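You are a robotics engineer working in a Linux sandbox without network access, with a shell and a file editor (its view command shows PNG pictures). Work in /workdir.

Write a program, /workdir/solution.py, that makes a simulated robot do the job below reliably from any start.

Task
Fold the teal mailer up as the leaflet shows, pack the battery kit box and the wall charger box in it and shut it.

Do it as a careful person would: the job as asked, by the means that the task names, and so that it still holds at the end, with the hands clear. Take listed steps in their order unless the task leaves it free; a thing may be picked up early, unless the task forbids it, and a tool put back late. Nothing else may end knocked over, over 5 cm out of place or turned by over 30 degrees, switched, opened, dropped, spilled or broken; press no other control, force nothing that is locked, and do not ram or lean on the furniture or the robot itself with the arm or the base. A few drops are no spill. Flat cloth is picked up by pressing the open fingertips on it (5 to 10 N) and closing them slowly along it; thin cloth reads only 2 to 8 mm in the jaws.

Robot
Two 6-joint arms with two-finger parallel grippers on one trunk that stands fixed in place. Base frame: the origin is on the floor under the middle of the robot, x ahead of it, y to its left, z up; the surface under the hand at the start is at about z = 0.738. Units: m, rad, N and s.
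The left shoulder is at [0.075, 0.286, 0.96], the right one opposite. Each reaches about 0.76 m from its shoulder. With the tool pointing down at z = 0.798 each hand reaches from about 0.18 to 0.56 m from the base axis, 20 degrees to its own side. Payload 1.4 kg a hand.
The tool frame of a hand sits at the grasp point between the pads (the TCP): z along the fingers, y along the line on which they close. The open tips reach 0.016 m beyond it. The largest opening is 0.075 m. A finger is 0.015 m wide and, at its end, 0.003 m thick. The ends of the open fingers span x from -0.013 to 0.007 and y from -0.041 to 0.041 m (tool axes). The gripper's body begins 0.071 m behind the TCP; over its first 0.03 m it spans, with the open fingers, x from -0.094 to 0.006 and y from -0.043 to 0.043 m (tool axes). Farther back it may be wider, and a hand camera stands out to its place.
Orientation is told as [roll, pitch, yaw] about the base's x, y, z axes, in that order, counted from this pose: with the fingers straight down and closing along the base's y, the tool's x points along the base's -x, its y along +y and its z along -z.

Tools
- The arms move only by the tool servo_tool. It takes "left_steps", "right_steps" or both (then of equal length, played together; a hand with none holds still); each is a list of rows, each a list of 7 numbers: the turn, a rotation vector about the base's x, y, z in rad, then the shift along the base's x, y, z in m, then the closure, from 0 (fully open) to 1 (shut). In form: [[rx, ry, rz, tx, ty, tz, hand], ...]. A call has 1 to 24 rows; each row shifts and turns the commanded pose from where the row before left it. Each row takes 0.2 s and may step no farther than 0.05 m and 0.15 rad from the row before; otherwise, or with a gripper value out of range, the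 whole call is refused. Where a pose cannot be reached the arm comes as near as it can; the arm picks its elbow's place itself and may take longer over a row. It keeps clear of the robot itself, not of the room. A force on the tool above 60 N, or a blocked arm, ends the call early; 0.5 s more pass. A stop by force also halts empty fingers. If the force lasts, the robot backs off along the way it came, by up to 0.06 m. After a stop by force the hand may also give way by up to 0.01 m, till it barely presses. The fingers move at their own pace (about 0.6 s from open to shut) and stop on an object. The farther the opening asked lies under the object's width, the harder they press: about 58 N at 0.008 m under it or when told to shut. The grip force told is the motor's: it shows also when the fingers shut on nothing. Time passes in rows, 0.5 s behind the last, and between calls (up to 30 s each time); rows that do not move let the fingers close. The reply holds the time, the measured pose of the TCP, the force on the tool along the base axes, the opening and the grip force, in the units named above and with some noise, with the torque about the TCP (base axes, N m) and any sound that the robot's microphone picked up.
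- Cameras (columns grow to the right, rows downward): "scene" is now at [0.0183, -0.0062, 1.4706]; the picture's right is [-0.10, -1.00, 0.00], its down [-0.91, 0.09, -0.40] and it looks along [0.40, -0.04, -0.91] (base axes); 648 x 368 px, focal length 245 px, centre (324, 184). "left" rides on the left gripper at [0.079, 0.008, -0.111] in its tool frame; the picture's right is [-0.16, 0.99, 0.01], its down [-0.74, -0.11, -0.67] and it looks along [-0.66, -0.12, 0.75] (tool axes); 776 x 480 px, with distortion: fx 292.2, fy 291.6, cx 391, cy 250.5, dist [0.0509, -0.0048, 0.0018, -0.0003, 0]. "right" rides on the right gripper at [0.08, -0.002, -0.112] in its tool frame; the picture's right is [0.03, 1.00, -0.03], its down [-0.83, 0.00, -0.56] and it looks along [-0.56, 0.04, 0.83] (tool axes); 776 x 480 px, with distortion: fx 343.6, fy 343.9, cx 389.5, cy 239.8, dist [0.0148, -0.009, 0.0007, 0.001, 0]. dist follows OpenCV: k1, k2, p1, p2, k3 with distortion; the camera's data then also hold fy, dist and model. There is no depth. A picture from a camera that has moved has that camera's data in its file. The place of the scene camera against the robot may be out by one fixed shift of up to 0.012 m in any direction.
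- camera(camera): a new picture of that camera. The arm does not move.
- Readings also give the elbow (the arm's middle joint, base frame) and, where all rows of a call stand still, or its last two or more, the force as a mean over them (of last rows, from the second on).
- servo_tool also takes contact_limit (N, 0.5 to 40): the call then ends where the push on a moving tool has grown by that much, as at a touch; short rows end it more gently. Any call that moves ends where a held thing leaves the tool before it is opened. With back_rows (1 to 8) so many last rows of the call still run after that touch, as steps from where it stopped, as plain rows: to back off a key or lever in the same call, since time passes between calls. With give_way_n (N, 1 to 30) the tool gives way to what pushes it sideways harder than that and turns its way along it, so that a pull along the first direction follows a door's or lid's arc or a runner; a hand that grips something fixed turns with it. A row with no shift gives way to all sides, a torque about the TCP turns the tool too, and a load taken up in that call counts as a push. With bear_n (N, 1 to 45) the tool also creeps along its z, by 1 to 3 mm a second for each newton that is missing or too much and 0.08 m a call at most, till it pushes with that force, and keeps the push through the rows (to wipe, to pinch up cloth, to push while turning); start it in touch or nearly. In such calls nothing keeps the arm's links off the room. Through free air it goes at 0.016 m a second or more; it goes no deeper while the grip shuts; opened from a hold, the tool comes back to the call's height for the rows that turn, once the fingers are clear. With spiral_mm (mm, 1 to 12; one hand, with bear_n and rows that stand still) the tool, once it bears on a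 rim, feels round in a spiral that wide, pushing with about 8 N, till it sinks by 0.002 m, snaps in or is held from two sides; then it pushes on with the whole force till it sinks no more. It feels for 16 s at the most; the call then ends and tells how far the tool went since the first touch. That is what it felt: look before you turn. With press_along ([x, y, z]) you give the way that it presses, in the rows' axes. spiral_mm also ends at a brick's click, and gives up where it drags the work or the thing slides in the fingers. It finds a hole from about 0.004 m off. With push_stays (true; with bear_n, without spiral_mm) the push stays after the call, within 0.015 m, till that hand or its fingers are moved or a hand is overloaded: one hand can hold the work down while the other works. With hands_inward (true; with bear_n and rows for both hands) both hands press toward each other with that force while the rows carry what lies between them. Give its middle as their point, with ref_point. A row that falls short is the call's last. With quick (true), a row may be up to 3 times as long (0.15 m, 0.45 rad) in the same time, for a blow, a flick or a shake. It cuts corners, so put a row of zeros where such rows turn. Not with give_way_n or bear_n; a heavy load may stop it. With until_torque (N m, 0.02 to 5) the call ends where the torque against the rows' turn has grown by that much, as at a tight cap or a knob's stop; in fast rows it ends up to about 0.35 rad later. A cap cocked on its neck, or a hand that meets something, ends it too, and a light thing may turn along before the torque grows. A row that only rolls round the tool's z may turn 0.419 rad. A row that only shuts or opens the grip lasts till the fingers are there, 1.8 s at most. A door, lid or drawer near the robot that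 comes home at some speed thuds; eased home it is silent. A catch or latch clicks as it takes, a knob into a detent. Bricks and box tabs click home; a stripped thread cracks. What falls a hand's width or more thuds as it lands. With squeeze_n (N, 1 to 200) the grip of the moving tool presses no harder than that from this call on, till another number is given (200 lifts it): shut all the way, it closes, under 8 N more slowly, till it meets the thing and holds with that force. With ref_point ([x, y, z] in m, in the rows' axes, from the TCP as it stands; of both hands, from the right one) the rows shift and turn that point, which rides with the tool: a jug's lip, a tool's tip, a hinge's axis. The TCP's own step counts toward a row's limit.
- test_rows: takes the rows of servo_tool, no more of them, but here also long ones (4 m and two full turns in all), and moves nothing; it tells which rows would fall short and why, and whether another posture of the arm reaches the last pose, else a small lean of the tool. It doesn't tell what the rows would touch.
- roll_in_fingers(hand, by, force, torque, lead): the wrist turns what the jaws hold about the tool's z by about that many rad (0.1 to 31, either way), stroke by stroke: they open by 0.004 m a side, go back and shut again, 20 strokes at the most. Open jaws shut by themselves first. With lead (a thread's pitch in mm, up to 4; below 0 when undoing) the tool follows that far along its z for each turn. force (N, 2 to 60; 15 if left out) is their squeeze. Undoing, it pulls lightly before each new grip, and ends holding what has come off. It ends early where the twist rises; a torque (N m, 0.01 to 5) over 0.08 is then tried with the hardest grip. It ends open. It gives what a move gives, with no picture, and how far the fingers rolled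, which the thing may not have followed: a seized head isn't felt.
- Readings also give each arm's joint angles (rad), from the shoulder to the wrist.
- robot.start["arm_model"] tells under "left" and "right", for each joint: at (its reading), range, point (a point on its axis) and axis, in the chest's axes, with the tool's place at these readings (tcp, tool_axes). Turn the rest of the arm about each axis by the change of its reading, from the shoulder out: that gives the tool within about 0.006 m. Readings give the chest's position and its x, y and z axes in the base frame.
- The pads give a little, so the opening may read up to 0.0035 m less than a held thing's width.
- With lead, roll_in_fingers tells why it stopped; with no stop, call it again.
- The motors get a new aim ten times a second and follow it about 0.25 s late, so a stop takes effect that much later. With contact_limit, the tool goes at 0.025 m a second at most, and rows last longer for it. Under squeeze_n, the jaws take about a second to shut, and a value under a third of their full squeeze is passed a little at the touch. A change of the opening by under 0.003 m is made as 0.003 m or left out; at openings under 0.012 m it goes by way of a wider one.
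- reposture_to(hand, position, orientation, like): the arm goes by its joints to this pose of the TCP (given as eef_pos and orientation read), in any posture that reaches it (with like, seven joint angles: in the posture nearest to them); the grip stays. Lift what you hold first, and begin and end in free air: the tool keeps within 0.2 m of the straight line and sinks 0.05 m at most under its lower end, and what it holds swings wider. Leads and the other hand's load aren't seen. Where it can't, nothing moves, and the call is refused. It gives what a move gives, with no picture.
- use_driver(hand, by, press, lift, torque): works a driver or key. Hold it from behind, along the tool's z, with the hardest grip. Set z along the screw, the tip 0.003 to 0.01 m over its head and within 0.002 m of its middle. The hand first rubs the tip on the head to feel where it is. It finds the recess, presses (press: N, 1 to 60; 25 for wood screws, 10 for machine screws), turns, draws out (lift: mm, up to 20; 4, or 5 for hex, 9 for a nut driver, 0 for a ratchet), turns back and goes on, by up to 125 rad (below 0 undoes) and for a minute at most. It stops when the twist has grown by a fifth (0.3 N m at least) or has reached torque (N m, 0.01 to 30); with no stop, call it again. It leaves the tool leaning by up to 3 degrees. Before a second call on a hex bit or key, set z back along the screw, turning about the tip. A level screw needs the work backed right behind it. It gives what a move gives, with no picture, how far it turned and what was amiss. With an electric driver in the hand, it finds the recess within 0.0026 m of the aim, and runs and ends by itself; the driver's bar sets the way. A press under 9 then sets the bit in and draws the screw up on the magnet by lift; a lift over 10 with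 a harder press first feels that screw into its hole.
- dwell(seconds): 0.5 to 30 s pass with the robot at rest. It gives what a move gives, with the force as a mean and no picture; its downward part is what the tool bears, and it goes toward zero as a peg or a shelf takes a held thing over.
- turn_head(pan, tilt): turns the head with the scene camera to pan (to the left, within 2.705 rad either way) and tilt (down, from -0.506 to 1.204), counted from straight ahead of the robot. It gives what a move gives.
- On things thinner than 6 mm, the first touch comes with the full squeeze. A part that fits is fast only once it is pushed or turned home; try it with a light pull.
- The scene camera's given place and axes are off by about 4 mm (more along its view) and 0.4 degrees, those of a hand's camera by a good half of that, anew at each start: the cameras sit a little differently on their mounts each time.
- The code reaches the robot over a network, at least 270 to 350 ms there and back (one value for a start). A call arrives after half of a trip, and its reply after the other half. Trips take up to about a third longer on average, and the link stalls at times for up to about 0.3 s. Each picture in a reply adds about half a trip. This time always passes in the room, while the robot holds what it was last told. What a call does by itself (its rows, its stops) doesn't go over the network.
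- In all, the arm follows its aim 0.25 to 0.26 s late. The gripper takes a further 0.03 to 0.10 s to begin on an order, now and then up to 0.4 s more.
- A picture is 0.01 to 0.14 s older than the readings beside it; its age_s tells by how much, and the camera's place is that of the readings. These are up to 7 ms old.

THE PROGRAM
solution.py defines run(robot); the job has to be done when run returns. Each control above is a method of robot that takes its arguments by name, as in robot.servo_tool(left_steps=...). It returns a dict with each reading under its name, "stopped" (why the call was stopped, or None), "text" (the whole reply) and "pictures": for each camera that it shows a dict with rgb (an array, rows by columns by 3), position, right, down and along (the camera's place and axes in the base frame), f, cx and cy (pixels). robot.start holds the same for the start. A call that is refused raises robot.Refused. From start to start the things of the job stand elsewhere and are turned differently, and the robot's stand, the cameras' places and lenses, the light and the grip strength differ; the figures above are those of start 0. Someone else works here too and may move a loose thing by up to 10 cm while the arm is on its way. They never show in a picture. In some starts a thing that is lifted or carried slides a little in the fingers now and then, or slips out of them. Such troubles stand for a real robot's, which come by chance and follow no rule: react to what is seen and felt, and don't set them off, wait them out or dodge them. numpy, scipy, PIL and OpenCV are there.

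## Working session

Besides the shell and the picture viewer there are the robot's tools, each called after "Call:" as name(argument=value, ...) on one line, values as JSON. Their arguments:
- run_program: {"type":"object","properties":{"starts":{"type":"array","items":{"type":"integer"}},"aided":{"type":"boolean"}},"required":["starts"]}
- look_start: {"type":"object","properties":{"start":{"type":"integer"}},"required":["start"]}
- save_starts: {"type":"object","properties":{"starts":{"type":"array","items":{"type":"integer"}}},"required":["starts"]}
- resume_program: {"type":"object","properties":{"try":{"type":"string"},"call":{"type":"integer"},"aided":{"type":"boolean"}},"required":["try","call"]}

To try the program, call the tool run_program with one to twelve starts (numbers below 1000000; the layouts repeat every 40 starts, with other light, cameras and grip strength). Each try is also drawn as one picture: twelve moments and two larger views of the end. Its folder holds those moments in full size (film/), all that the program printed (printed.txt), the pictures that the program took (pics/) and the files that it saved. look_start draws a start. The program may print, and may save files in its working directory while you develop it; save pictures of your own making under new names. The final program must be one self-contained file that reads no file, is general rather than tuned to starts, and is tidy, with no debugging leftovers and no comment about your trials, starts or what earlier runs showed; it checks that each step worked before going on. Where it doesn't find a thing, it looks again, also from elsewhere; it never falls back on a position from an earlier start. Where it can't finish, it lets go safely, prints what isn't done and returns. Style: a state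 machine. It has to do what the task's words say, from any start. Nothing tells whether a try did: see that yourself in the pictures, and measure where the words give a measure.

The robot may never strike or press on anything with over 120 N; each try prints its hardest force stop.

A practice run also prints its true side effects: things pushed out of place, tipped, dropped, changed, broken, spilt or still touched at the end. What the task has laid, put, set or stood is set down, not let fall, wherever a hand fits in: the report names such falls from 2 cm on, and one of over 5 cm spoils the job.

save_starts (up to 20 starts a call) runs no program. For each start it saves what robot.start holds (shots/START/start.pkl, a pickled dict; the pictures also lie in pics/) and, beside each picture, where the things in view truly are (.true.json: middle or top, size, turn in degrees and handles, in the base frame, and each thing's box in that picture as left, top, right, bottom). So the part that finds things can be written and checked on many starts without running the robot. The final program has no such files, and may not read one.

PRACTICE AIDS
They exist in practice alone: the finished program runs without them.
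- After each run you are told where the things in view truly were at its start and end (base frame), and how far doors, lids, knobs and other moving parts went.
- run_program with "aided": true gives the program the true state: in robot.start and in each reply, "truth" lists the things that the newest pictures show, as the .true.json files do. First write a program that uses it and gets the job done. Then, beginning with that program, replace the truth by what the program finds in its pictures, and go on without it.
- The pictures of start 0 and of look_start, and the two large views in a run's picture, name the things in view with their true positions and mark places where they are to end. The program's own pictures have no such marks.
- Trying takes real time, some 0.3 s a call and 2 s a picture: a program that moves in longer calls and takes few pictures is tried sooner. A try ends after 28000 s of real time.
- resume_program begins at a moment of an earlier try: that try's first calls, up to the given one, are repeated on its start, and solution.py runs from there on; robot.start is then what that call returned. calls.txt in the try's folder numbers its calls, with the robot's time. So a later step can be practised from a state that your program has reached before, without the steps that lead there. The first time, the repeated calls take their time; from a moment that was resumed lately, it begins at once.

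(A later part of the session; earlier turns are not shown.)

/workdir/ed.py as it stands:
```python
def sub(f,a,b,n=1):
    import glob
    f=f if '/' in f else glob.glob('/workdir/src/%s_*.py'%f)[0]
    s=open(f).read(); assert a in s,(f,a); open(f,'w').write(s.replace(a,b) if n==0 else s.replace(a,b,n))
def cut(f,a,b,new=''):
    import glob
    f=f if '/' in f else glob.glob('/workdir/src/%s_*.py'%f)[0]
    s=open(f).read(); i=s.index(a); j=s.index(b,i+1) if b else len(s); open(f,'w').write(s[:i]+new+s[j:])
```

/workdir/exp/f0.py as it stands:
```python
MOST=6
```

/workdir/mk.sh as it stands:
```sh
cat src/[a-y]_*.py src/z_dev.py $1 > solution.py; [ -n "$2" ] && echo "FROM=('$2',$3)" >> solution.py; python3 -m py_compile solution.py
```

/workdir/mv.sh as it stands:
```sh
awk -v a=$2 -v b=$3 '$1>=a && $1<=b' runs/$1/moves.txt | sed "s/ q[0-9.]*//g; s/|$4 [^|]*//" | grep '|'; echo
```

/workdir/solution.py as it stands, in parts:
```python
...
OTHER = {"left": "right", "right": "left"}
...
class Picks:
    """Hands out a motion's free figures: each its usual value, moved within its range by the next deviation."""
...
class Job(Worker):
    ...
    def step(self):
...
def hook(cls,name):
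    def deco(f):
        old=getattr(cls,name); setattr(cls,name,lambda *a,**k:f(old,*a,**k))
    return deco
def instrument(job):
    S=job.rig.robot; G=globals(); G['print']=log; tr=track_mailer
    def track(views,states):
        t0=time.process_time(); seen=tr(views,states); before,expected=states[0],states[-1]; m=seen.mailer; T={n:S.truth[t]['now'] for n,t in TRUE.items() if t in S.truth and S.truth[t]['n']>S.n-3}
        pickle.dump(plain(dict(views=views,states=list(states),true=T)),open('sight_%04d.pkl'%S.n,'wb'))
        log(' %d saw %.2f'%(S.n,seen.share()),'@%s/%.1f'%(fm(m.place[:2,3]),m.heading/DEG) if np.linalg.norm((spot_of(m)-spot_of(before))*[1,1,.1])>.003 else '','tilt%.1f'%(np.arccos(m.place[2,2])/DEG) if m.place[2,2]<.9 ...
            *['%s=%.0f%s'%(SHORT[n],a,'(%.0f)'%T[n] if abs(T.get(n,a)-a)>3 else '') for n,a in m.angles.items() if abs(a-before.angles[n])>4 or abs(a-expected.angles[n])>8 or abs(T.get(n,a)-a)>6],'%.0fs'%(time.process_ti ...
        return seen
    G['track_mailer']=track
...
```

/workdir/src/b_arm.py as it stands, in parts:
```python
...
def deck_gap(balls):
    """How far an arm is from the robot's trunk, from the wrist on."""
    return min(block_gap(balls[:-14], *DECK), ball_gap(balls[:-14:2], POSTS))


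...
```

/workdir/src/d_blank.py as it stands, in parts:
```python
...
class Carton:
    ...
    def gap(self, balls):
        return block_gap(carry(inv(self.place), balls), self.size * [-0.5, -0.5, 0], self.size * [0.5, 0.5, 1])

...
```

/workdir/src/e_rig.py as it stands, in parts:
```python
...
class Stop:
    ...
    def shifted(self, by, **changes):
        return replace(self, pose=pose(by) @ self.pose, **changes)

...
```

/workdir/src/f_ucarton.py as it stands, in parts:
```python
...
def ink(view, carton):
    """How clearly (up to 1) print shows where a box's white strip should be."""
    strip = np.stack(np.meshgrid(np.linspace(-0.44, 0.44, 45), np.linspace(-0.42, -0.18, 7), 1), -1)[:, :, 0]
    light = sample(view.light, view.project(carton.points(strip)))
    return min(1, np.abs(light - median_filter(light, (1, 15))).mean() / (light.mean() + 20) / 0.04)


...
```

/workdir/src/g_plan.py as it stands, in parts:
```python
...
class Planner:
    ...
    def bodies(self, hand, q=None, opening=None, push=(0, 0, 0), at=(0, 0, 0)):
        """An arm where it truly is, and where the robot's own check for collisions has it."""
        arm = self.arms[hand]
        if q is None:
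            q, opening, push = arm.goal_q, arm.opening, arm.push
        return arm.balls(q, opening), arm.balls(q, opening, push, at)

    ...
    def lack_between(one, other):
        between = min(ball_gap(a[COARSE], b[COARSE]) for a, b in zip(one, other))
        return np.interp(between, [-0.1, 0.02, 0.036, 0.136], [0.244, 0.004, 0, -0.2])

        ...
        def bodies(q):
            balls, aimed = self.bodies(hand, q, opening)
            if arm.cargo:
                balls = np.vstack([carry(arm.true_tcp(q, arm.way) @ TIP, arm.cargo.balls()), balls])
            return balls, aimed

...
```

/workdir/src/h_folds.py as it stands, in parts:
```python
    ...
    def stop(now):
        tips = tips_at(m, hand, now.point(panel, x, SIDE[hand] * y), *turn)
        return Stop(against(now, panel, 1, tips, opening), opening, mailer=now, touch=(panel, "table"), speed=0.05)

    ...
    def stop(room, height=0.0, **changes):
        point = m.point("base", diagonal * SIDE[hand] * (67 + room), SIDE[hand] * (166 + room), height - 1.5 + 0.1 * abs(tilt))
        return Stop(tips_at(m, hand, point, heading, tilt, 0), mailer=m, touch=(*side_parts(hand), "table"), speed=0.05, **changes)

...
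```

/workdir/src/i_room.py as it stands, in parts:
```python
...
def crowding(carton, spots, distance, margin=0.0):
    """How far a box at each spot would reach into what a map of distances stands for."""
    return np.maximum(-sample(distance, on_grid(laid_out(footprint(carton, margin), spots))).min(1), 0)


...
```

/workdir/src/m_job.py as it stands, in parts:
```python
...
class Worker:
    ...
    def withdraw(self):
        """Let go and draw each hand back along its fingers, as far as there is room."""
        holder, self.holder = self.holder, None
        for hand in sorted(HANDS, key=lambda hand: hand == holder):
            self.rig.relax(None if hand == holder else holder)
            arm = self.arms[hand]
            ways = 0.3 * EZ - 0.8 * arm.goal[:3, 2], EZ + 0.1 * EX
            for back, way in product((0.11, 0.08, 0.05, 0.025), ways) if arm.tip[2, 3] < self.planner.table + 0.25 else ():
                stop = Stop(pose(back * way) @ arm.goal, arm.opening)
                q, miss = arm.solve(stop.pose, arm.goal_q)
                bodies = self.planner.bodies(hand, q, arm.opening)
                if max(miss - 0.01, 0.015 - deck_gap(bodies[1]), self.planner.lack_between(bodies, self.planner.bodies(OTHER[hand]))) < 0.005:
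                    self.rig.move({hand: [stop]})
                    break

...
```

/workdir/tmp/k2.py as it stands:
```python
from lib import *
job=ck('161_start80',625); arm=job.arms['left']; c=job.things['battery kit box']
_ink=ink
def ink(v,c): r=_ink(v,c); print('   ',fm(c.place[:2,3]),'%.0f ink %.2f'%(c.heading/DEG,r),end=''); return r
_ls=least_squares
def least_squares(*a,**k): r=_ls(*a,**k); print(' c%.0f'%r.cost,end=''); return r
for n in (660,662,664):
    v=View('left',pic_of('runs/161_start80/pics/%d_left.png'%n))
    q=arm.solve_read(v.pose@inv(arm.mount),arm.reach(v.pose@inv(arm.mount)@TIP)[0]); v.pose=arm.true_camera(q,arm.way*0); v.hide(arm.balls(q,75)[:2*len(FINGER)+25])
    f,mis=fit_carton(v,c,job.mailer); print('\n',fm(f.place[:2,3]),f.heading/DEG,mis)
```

```bash
cd /workdir && sed -i 's|(light.mean() + 20) / 0.04)|(light.mean() + 20) / 0.015)|' src/f_ucarton.py && python3 - < tmp/k2.py; python3 - < tmp/k1.py; sh mv.sh 161_start80 241 252 x | cut -c1-100; sed -n '/^def hold_front/,/^def hold_wall/p;/^def drag/,/^$/p' src/h_folds.py; sed -n '/def slide(/,/^$/p' src/e_rig.py; ls runs/161_start80/pics | grep png | grep '^2[67]' | tr '\n' ' '
```

```text
 215,17 -60.01312414823349 0.07040922538975425

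 217,19 -59.364088155029414 0.20911709261090092

 215,18 -59.943066394135464 0.06714084942127865
0 0 45 45 [0.85 1.   1.   1.  ] [0.248 0.692 1.    1.   ] 1
0 1 51 51 [0.829 1.    1.    1.   ] [0.243 0.895 1.    1.   ] 1
1 0 39 39 [1. 1. 1. 1.] [0.168 0.595 1.    1.   ] 0
1 1 39 39 [1. 1. 1. 1.] [0.22  0.428 1.    1.   ] 0
245 |r -120,-49,56 e-0.2,-1.8,-1.3 F-2,-3,2 p0,0,0 w49.8
248 |r -99,-34,53 e10.2,5.1,10.1 F1,1,0 p0,0,0 w2.3
249 |r -112,-16,50 e7.8,5.5,7.3 F-2,-3,2 p0,0,0 w2.3
250 |r -144,-22,83 e1.2,0.8,1.4 F2,3,-0 p0,0,0 w50.2

def hold_front(m, pick, hand):
    """Pinch the front wall from above. As the pads set it more upright, the base slides back under them."""
    y, tilt, upright = SIDE[hand] * pick(45, 20), pick(15, 30), pick(max(m.angles["front"], 62), 24)

    def stop(angle, x, opening, **changes):
        now = m.bent({"front": angle})
        now = Mailer(pose((m.point("front", -128, y) - now.point("front", x, y)) * [1, 1, 0]) @ m.place, now.angles)
        tips = tips_at(m, hand, now.point("front", x, y), 90, tilt, upright - 90) @ pose(0.009 * EZ)
        return Stop(tips, opening, mailer=now, touch=("front",), speed=0.06, **changes)

    around, height = stop(m.angles["front"], -128, 50), 69 * np.sin(m.angles["front"] * DEG) + 5
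    return [*(around.shifted(-back * around.pose[:3, 2]) for back in (0.055, 0.028, 0)),
            stop(upright, max(-128, -66.4 - height / np.sin(upright * DEG)), 0, pause=2)]


def drag(hold, way, pick, hand):
def drag(hold, way, pick, hand):
    """Slide the mailer through a list of its poses."""
    """Slide the mailer through a list of its poses."""
    *down, held = hold(way[0], pick, hand)
    *down, held = hold(way[0], pick, hand)
    held.force = np.multiply(held.force, not held.clasp)
    held.force = np.multiply(held.force, not held.clasp)
    moves = [now.place @ inv(way[0].place) for now in way]
    moves = [now.place @ inv(way[0].place) for now in way]
    spots = [apply(move, held.pose[:3, 3]) for move in moves]
    spots = [apply(move, held.pose[:3, 3]) for move in moves]
    pulls = [held.force - 0.6 * held.force[2] * unit(b - a) for a, b in zip(spots, spots[1:])]
    pulls = [held.force - 0.6 * held.force[2] * unit(b - a) for a, b in zip(spots, spots[1:])]


    def moved(stop, move, **changes):
        return replace(stop, pose=move @ stop.pose, mailer=Mailer(move @ stop.mailer.place, stop.mailer.angles), pause=0, **changes)

    return [*down, held, *(moved(held, move, force=pull) for move, pull in zip(moves[1:], pulls)),
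            *(moved(stop, moves[-1]) for stop in (held, *down[::-1]))]


def lift_edge(bend, panel, edge, hinge, heading, finger, resistance, hard, goal, pick, hand):
    """Press one pad against the edge of a lying panel and lift it by friction, so that its crease keeps an angle.

    Only the very end of the pad gets hold, and only if it stands nearly upright and its lower corner leads."""
    m, tilt = bend(0), pick(11, 12)
    axle = m.point("base", *hinge, -1)
    span = m.point(panel, *edge, -1) - axle
    radius, out = np.linalg.norm(span), unit(span)

    def stop(angle, inward=0.0, upward=0.0, opening=59.0, speed=0.05, **changes):
        ray, lift = (np.cos(a * DEG) * out + np.sin(a * DEG) * EZ for a in (angle, angle + 90))
        tips = tips_at(m, hand, axle + radius * ray + 0.1 * tilt * MM * EZ, heading, tilt, 5 * finger, 29.5 * finger)
        return Stop(tips, opening, upward * lift - inward * ray, bend(angle), (panel, "front", "base", "table"), speed=speed, **changes)

    down, rest = stop(0, opening=WIDE), kept(goal - 4)
    return [down.shifted(0.03 * EZ), down.shifted(0.01 * EZ, exact=True), down.shifted(0.001 * EZ), stop(0, 0, -2),
            stop(0, hard, -3, pause=1), stop(0.2 / radius, hard, 1, speed=0.02),
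            stop(0.7 / radius, hard, 0.6 * resistance, speed=0.03, then="check_hold"),
            *(stop(angle, hard, resistance) for angle in np.linspace(1.3 / radius, goal, 3)),
            stop((goal + rest) / 2, 0.4 * hard, 0.4 * resistance), stop(rest), stop(rest).shifted(0.012 * out), stop(rest).shifted(0.02 * out + 0.03 * EZ)]


def lift_ear(m, pick, hand):
    """Leave a front ear slightly bent, so that the pad gets a deeper hold at its root."""
    ear, x, side = hand + " front ear", pick(-94, 12), SIDE[hand]
    return lift_edge(lambda a: m.bent({ear: a}), ear, (x, side * 166.4), (x, side * 105), -14, 1, 1, 6, 55, pick, hand)


def lift_front(m, pick, hand):
    panel, x, y = (hand + " front ear", -132, 118) if m.angles[hand + " front ear"] > 6 else ("front", -135.5, pick(40, 45))
    return lift_edge(m.tipped, panel, (x, SIDE[hand] * y), (66.4, SIDE[hand] * y), pick(109, 7), -1, 2, 7, 35, pick, hand)


def raise_front(m, pick, hand):
    """Swing the base up about the back wall's crease; then pinch the front wall and keep it upright while the base comes down."""
    y, swing, tilt, rolls = SIDE[hand] * pick(55, 28), pick(74, 8), pick(15, 25), (pick(-20, 16), pick(-15, 25))
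    start = m.angles["back"]

    def stop(now, lean, opening=0.0, aside=0.0, **changes):
        tips = tips_at(m, hand, now.point("front", -135.5, y), 90, tilt, lean, aside) @ pose(0.016 * EZ)
        tips[2, 3] = max(tips[2, 3], m.hinge[2] + 0.005)
        return Stop(tips, opening, mailer=now, touch=("front", "table"), speed=0.06, **changes)

    def pushed(angle, lift=0.0):
        now = m.tipped(angle).bent({"front": m.angles["front"] + 3.5 * lift})
        force = now.vector("base", lift / np.tan((angle + 15) * DEG), 0, lift)
        return stop(now, np.interp(angle, [25, 70], rolls), 46, -24, force=force)

    def pinched(back, front, tipped=None, **changes):
        now = m.bent({"back": back, "front": front}).lying(back if tipped is None else tipped)
        return stop(now, now.tilt + front - 90, held=tipped is None, **changes)

    before, back = pushed(start).shifted(-0.012 * m.level[:, 0]), kept(swing)
    sprung = stop(m.bent({"back": back, "front": kept(95)}).lying(), -12, 44, held=False)
    return [before.shifted(0.035 * EZ), replace(before, then="steady"), pushed(start),
            *(pushed(angle, np.interp(angle, [start, bend_for(start)], [0.7, 1.9])) for angle in np.linspace(start + 4, swing, 6)),
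            pushed(64, 1.4), pinched(62, 5, pause=2, then="check_pinch"), pinched(50, 35), pinched(back + 5, 55),
            pinched(back, 75, 17), pinched(back, 95, 0, force=-2 * EZ), sprung, sprung.shifted(0.07 * EZ)]


def push_over(m, crease, panel, knots, goal, moment, hand, leave, flex={}, rest=None, firm=180):
    """Lead a panel round a crease to the goal with shut fingers, and let it spring back.

    Each knot gives an angle, the spot on the panel and the hand's turn there. The hand comes and goes by the
    shift leave, in the panel's axes. Other creases flex meanwhile by the angles given. From the angle firm on,
    the push is fitted to the card's stiffness at each stop."""
    start = m.angles[crease]
    rest = rest or max(start, kept(goal))
    angles, *columns = np.array(knots, float).T

    def stop(angle, load=0.0):
        now = m.bent({crease: angle} | {name: m.angles[name] + by(angle) * load for name, by in flex.items()})
        x, y, *turn = (np.interp(angle, angles, column) for column in columns)
        y *= SIDE[hand]
        tips = against(now, panel, -1, tips_at(m, hand, now.point(panel, x, y), *turn),
                       also=[name for name in flex if PANELS[name].parent == panel])
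        lever = (np.r_[x, y, 0] * MM - PANELS[crease].crease) @ PANELS[crease].out
        return Stop(tips, 0, now.vector(panel, 0, 0, load * moment / lever), now, (panel, *flex),
                    exact=angle == goal or (load == 1 and angle > firm))

    def off(at):
        near = at.shifted(at.mailer.vector(panel, 0, 0, -0.008))
        return [near, near.shifted(at.mailer.vector(panel, leave[0], SIDE[hand] * leave[1], 0) * MM, touch=())]

    there = [stop(angle, np.interp(angle, [start, bend_for(start) + 1, bend_for(start) + 12], [0, 0.4, 1]))
             for angle in (*np.linspace(start, goal - 8, 4 + int((goal - start) / 30)), goal)]
    back = [stop(angle) for angle in np.linspace(goal, rest - 8, 4)[1:]]
    away = off(back[-1])
    away[-1].mailer = m.bent({crease: rest})
    return off(there[0])[::-1] + there + back + away


def crease_front(m, pick, hand, goal=150):
    y, heading, tilt = pick(-35, 12), pick(90, 30), pick(20, 20)
    knots = (45, -120, y, heading, tilt, pick(-23, 20)), (150, -114, y, heading, tilt, pick(-20, 15))
    return push_over(m, "front", "front", knots, goal, 0.28, hand, (-35, 0), firm=95)


def stand_front(m, pick, hand):
    spot = -118, pick(-20, 30), pick(90, 30), pick(20, 20), pick(-22, 20)
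    return push_over(m, "front", "front", [(0, *spot)], 95, 0.08, hand, (-35, 0), rest=87)


def raise_back(m, pick, hand):
    knots = ((20, pick(203, 20), pick(134, 5), pick(3, 30), pick(22, 25), pick(62, 12)),
             (80, pick(182, 10), pick(116, 12), pick(10, 30), pick(8, 25), pick(68, 15)))
    return push_over(m, "back", hand + " wing", knots, 100, 0.35, hand, (0, 60),
                     {"lid": lambda a: 6, hand + " wing": lambda a: 6})


def crease_back(m, pick, hand, goal=150):
    """Push on the wing at first, where there is room, and in the end on the wall itself, so that the lid stays straight."""
    first = pick(186, 6), pick(120, 6)
    knots = ((44, *first, pick(12, 30), pick(18, 25), pick(66, 12)), (85, *first, pick(18, 30), pick(12, 25), pick(62, 20)),
             (128, pick(132, 2), pick(82, 4), pick(15, 40), pick(0, 25), pick(40, 25)))
    return push_over(m, "back", "lid", knots, goal, 0.36, hand, (0, 60),
                     {"lid": lambda a: 4, hand + " wing": lambda a: 2, hand + " back ear": lambda a: 0})


def stand_back(m, pick, hand):
    spot = pick(195, 25), pick(125, 12), pick(12, 30), pick(10, 25), pick(62, 20)
    return push_over(m, "back", hand + " wing", [(0, *spot)], 93, 0.1, hand, (0, 60),
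                     {"lid": lambda a: 2, hand + " wing": lambda a: 2}, 87)


def twist_front_ear(m, pick, hand, goal=158):
    """Take the ear from above and turn it in; the hand keeps the limp wall in place."""
    ear, tilt, first = hand + " front ear", pick(0, 15), max(m.angles[hand + " front ear"], pick(15, 15))

    def stop(angle, opening, wall=84.0, facing=None, **changes):
        now = m.bent({ear: angle, "front": wall})
        turn = rotv((wall - 90) * DEG * EY) @ attitude(SIDE[hand] * (90 - (facing or angle)), tilt)
        tips = pose(now.point(ear, -111, SIDE[hand] * 146), m.level @ turn)
        return Stop(tips, opening, mailer=now, touch=(ear, "front"), **changes)

    around, sprung = stop(m.angles[ear], 40, m.angles["front"], first), stop(92, 36)
    return [around.shifted(0.035 * EZ, exact=True), around, replace(around, opening=0, pause=2),
            *(stop(angle, 0) for angle in np.linspace(first, goal, 7)[:-1]), stop(goal, 0, pause=4),
            stop(125, 0), stop(92, 0), sprung, sprung.shifted(0.035 * EZ, mailer=m.bent({ear: kept(goal)}))]


def crease_back_ear(m, pick, hand, goal=155):
    """The hand keeps outside the wing until it is in front of it. The limp wall is first drawn upright and then pushed back.

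    The push begins low on the ear, or else the wall comes so far that the ear's corner jams on the side wall."""
    turns = (0, 86, -2, 8, 62), (45, 88, -15, 17, 62), (70, 98, -15, 38, 45), (92, 109, -15, 47, 17), (150, 109, 52, 27, -42)
    knots = [(angle, x, 152, pick(heading, 25), pick(tilt, 10), pick(roll, 12)) for angle, x, heading, tilt, roll in turns]
    return push_over(m, hand + " back ear", hand + " back ear", knots, goal, 0.04, hand, (pick(15, 20), 28),
                     {"back": lambda a: np.interp(a, [60, 90, 150], [88, 82, 68]) - m.angles["back"]})


def lift_side(m, pick, hand):
    outer, top, inner = side_parts(hand)[:3]
    x, side = pick(0, 8), SIDE[hand]
    return lift_edge(lambda a: m.bent({outer: 0, top: 0.4 * a, inner: 0.6 * a}), inner, (x, side * 250), (x, side * 181),
                     -14, 1, 2.8, 8.4, 54, pick, hand)


def pull_side(m, pick, hand):
    """Take an inner wall that stands up by itself and draw the outer wall off the table with it."""
    outer, top, inner = side_parts(hand)[:3]
    up, crest, over = (m.angles[name] for name in (outer, top, inner))
    return twist(m, hand, inner, (pick(0, 25), 232), m.bent({outer: 0, top: 0, inner: 90}), (0, pick(20, 25), 0),
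                 [{outer: angle, top: share * crest, inner: share * over}
                  for angle, share in ((up, 1), (45, 0.5), (65, 0.25), (86, 0), (65, 0.2), (45, 0.4))])


def side_parts(side):
    return [f"{side} {name}" for name in ("outer", "top", "inner", "front ear", "back ear")]


def latch(m, hand, x, tilt):
    """Squeeze the doubled wall shut; then one fingertip keeps its foot in place while the palm presses the tabs home."""
    def stop(z, opening, force=0.0, roll=0.0, **changes):
        tips = tips_at(m, hand, m.point("base", x, SIDE[hand] * (105 - 0.5 * roll), z), 0, tilt, roll)
        return Stop(tips, opening, force * m.vector("base", 0.15, 0, -1), m, (*side_parts(hand), "base", "table", "front"),
                    side_parts(hand), speed=0.05, at=(0.008, 0, -0.087), **changes)

    return [stop(12, 20, 3), stop(12, 0, 3, pause=3, then="ratchet"), stop(13, 12.5, pause=2), stop(7, 12.5, 3, -5),
            stop(6, 12.5, 40, -5, pause=4, then="press_home"), stop(13, 16), stop(14, 44), stop(95, 44)]


def fold_side(m, pick, hand):
    """Crease the outer wall with shut fingers near its top and let it spring back, so that the fingers are free to open.

    Then one finger rolls the inner wall over while the other backs the outer."""
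    outer, top, inner = side_parts(hand)[:3]
    side, x, first, last, lean = SIDE[hand], pick(12, 8), pick(18, 25), pick(34, 2), pick(55, 8)
    touch = (outer, top, inner, hand + " front ear", hand + " back ear", "table")

    def shape(up, over):
        return m.bent({outer: up, top: (crest := np.interp(over, [0, 45, 90, 145, 180], [0, 20, 55, 78, 85])), inner: over - crest})

    def pushed(up, over, y, force, opening=0.0, roll=lean, **changes):
        now = shape(up, over)
        tips = tips_at(m, hand, now.point(inner, x, side * y), 0, np.interp(up, [0, 90], [first, last]), roll, -opening / 2)
        tips = against(now, inner, -1, tips, opening)
        tips[2, 3] = max(tips[2, 3], m.place[2, 3] + 0.002)
        return Stop(tips, opening, now.vector(inner, 0, 0, force), now, touch, speed=0.06, **changes)

    def pinched(over, back, front, up=90, **changes):
        now = shape(up, over)
        a, b = now.point(outer, x, side * back, np.interp(over, [115, 145], [-4.5, -1.5])), now.point(inner, x, side * front, -1.5)
        tips = tips_at(m, hand, (a + b) / 2, 0, last, np.arcsin(unit(b - a)[2]) / DEG)
        return Stop(tips, np.linalg.norm(b - a) / MM, -3 * EZ, now, touch, speed=0.05, **changes)

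    def rolling(up, over):
        return [pushed(up, over, 227, 0, 70, 50), pushed((up + 87) / 2, over + 12, 227, 1.2, 70, 50),
                pushed(87, max(62, over + 15), 227, 2, 70, 48, then="check_hold"), pushed(89, max(80, over + 18), 227, 2, 70, 42)]

    up, over = m.angles[outer], m.angles[top] + m.angles[inner]
    if over > 85:
        around = pinched(over, 140, 225, up)
        around.force, around.opening = (0, 0, 0), min(around.opening + 10, WIDE)
        begin = [around.shifted(-back * around.pose[:3, 2], exact=back == 0.015) for back in (0.05, 0.015, 0)]
        begin.append(pinched(max(over - 10, 95), 138, 227, (up + 86) / 2))
    elif up >= 32:
        begin = rolling(up, over)
        begin[:0] = [begin[0].shifted(m.vector(inner, 0, 0, -back), exact=back < 0.02) for back in (0.035, 0.012)]
    else:
        under = pushed(up, over, 238, 0)
        under.pose[2, 3] = max(m.place[2, 3] + 0.0015, under.pose[2, 3] - 0.01)
        before = under.shifted(m.vector("base", 0, side * 0.026, 0))
        begin = [before.shifted(0.03 * EZ), before.shifted(0.011 * EZ, exact=True), replace(before, then="skim"), under,
                 pushed(0, 44, 228, 1), pushed(0, 56, 201, 2), *(pushed(angle, 52, 201, 2.5) for angle in (20, 42, 64)),
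                 pushed(84, 49, 202, 2.5, 0, 50), pushed(62, 42, 202, 1), pushed(38, 33, 204, 0), *rolling(40, 34)]
    return [*begin, pinched(105, 135, 230, 86), pinched(125, 131, 235, 86), pinched(140, 127, 240, 88),
            pinched(150, 123, 244, pause=1), *latch(shape(90, 180), hand, x, last)]


def hold_wall(m, pick, hand):
    def slide(self, paths):
        """Drag what the hands hold along these stops, and pull harder at the end until it has come all the way."""
        arms = {hand: self.arms[hand] for hand in paths}
        offsets = {hand: gap(arm.tip, arm.goal)[0] for hand, arm in arms.items()}
        self.move(paths)
        for _ in range(4):
            shorts = {hand: (gap(arm.tip, arm.goal)[0] - offsets[hand]) * [1, 1, 0] for hand, arm in arms.items()}
            if max(map(np.linalg.norm, shorts.values())) < 0.004:
                return
            self.move({hand: [Stop(arm.goal, arm.opening, arm.push + np.clip(200 * shorts[hand], -1.5, 1.5), pause=1)]
                       for hand, arm in arms.items()})

261_scene.png 275_left.png 276_right.png 277_scene.png 
```

```bash
cd /workdir && echo 'cat src/[a-y]_*.py > solution.py; python3 -m py_compile solution.py' > fin.sh && sh fin.sh && cat > unused.py <<'E'
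import ast,collections
src=open('solution.py').read(); t=ast.parse(src)
use=collections.Counter(); defs=[]
for n in ast.walk(t):
    if isinstance(n,ast.Name): (use.update([n.id]) if isinstance(n.ctx,ast.Load) else defs.append((n.id,n.lineno)))
    elif isinstance(n,ast.Attribute): (use.update([n.attr]) if isinstance(n.ctx,ast.Load) else defs.append((n.attr,n.lineno)))
    elif isinstance(n,(ast.FunctionDef,ast.ClassDef)): defs.append((n.name,n.lineno))
    elif isinstance(n,ast.Constant) and isinstance(n.value,str): use.update([n.value])
    elif isinstance(n,ast.alias): defs.append((n.asname or n.name,0))
print([d for d in defs if not use[d[0]] and d[0]!='_'])
for f in ast.walk(t):
    if isinstance(f,ast.FunctionDef):
        L={n.id for n in ast.walk(f) if isinstance(n,ast.Name) and isinstance(n.ctx,ast.Load)}
        u=[a.arg for a in f.args.args if a.arg not in L and a.arg!='self']+[n.id for n in ast.walk(f) if isinstance(n,ast.Name) and isinstance(n.ctx,ast.Store) and n.id not in L and n.id!='_']
        if u: print(f.name,u)
print('long',[(i+1,len(l)) for i,l in enumerate(src.split('\n')) if len(l)>135], len(src.split('\n')))
E
python3 unused.py; head -5 solution.py; grep -n "values\b" solution.py | grep -v "values()" | head; cat src/g_plan.py | sed -n '1,48p'
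```

```text
[('run', 2707), ('__call__', 1214)]
shift_carton ['hand']
steady ['stop']
skim ['stop']
check_pinch ['stop']
long [(1341, 138), (1530, 136), (1537, 155), (1812, 139), (2023, 137), (2232, 142), (2275, 136)] 2711
import heapq
import re
from collections import Counter
from contextlib import contextmanager, suppress
from dataclasses import dataclass, replace
1212:        self.values = []
1215:        k = len(self.values)
1216:        self.values.append(usual + spread * np.tanh(self.deviations[k] if k < len(self.deviations) else 0))
1217:        return self.values[-1]
1227:    values: list
1275:        return Path(hand, stops, joints, bodies, np.array(lacks), picks.values)
1304:            counts.append(len(picks.values))


# ---------------------------------------------------------------- keeping clear

FROM_TIP = np.hypot(*fingers(0)[:, [0, 2]].T)
COARSE = np.r_[0:len(FROM_TIP):3, -60:0]


class Picks:
    """Hands out a motion's free figures: each its usual value, moved within its range by the next deviation."""

    def __init__(self, deviations=()):
        self.deviations = deviations
        self.values = []

    def __call__(self, usual, spread):
        k = len(self.values)
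        self.values.append(usual + spread * np.tanh(self.deviations[k] if k < len(self.deviations) else 0))
        return self.values[-1]


@dataclass
class Path:
    hand: str
    stops: list
    joints: list
    bodies: list
    lacks: np.ndarray
    values: list


class Planner:
    """Fits motions to the arms' reach and to the room that there is, and finds the ways between them."""

    def __init__(self, arms):
        self.arms = arms
        self.table = 0.74
        self.things = {}
        self.random = np.random.default_rng(0)

    def bodies(self, hand, q=None, opening=None, push=(0, 0, 0), at=(0, 0, 0)):
        """An arm where it truly is, and where the robot's own check for collisions has it."""
        arm = self.arms[hand]
        if q is None:
            q, opening, push = arm.goal_q, arm.opening, arm.push
        return arm.balls(q, opening), arm.balls(q, opening, push, at)

    @staticmethod
```

```bash
cd /workdir && for n in 1341 1530 1537 1812 2023 2232 2275; do sed -n "${n}p" solution.py; done; python3 - <<'E'
from ed import *
sub('g',"    lacks: np.ndarray\n    values: list\n","    lacks: np.ndarray\n")
sub('g',"np.array(lacks), picks.values)","np.array(lacks))")
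sub('z',"def instrument(job):","""@hook(Picks,'__init__')
def _(old,s,*a): old(s,*a); Picks.last=s
@hook(Path,'__init__')
def _(old,s,*a): old(s,*a); s.values=Picks.last.values
def instrument(job):""")
sub('a',"import heapq\n",'''"""Fold the teal mailer, pack the battery kit box and the wall charger box in it, and shut it.

The mailer is modelled as hinged panels and fitted to the pictures after every step. The class Job at the end is
the state machine: it picks the next fold from what was seen, and the planner fits that fold to the room there is.
"""
import heapq
''')
E
```

```text
            return max(self.lacks(bodies, mailer).max(), self.lack_between(bodies, other), -around.gap(bodies[0], 0.07) if around else -1)
        return Stop(tips, opening, upward * lift - inward * ray, bend(angle), (panel, "front", "base", "table"), speed=speed, **changes)
            stop((goal + rest) / 2, 0.4 * hard, 0.4 * resistance), stop(rest), stop(rest).shifted(0.012 * out), stop(rest).shifted(0.02 * out + 0.03 * EZ)]
        return astride(now, hand, ("lid", 254, inboard), (wing, 233, np.interp(lid, [55, 74], [130, 110])), np.interp(lid, [0, 60], tilts),
    cost = (crowding(carton, spots, zone) / 0.01 + crowding(carton, spots, np.minimum(table.plain - 0.003, others - 0.02), 0.015) / 0.002
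                if max(miss - 0.01, 0.015 - deck_gap(bodies[1]), self.planner.lack_between(bodies, self.planner.bodies(OTHER[hand]))) < 0.005:
            found = [(misfit, carton) for view in views for misfit, carton in search_carton(view, name, self.mailer, self.planner.table)
```

```bash
cd /workdir && python3 - <<'E'
from ed import *
sub('g',"self.lack_between(bodies, other), -around.gap(","self.lack_between(bodies, other),\n                       -around.gap(")
sub('h','(panel, "front", "base", "table"), speed=speed, **changes)','(panel, "front", "base", "table"),\n                    speed=speed, **changes)')
sub('h',"stop(rest).shifted(0.012 * out), stop(rest).shifted(0.02","stop(rest).shifted(0.012 * out),\n            stop(rest).shifted(0.02")
sub('i',"    cost = (crowding(carton, spots, zone) / 0.01 + crowding(carton, spots, np.minimum(table.plain - 0.003, others - 0.02), 0.015) / 0.002","    room = np.minimum(table.plain - 0.003, others - 0.02)\n    cost = (crowding(carton, spots, zone) / 0.01 + crowding(carton, spots, room, 0.015) / 0.002")
sub('m',"""                bodies = self.planner.bodies(hand, q, arm.opening)
                if max(miss - 0.01, 0.015 - deck_gap(bodies[1]), self.planner.lack_between(bodies, self.planner.bodies(OTHER[hand]))) < 0.005:""","""                bodies, other = self.planner.bodies(hand, q, arm.opening), self.planner.bodies(OTHER[hand])
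                if max(miss - 0.01, 0.015 - deck_gap(bodies[1]), self.planner.lack_between(bodies, other)) < 0.005:""")
sub('m',"found = [(misfit, carton) for view in views for misfit","found = [(misfit, carton) for view in views\n                     for misfit")
E
grep -n -A2 'return astride(now, hand, ("lid", 254' src/h_folds.py; sh mk.sh exp/f0.py
```

```text
435:        return astride(now, hand, ("lid", 254, inboard), (wing, 233, np.interp(lid, [55, 74], [130, 110])), np.interp(lid, [0, 60], tilts),
436-                       force=now.vector(wing, 0, 0, inward) - down * EZ, touch=(wing, "flap", "lid"))
437-
```

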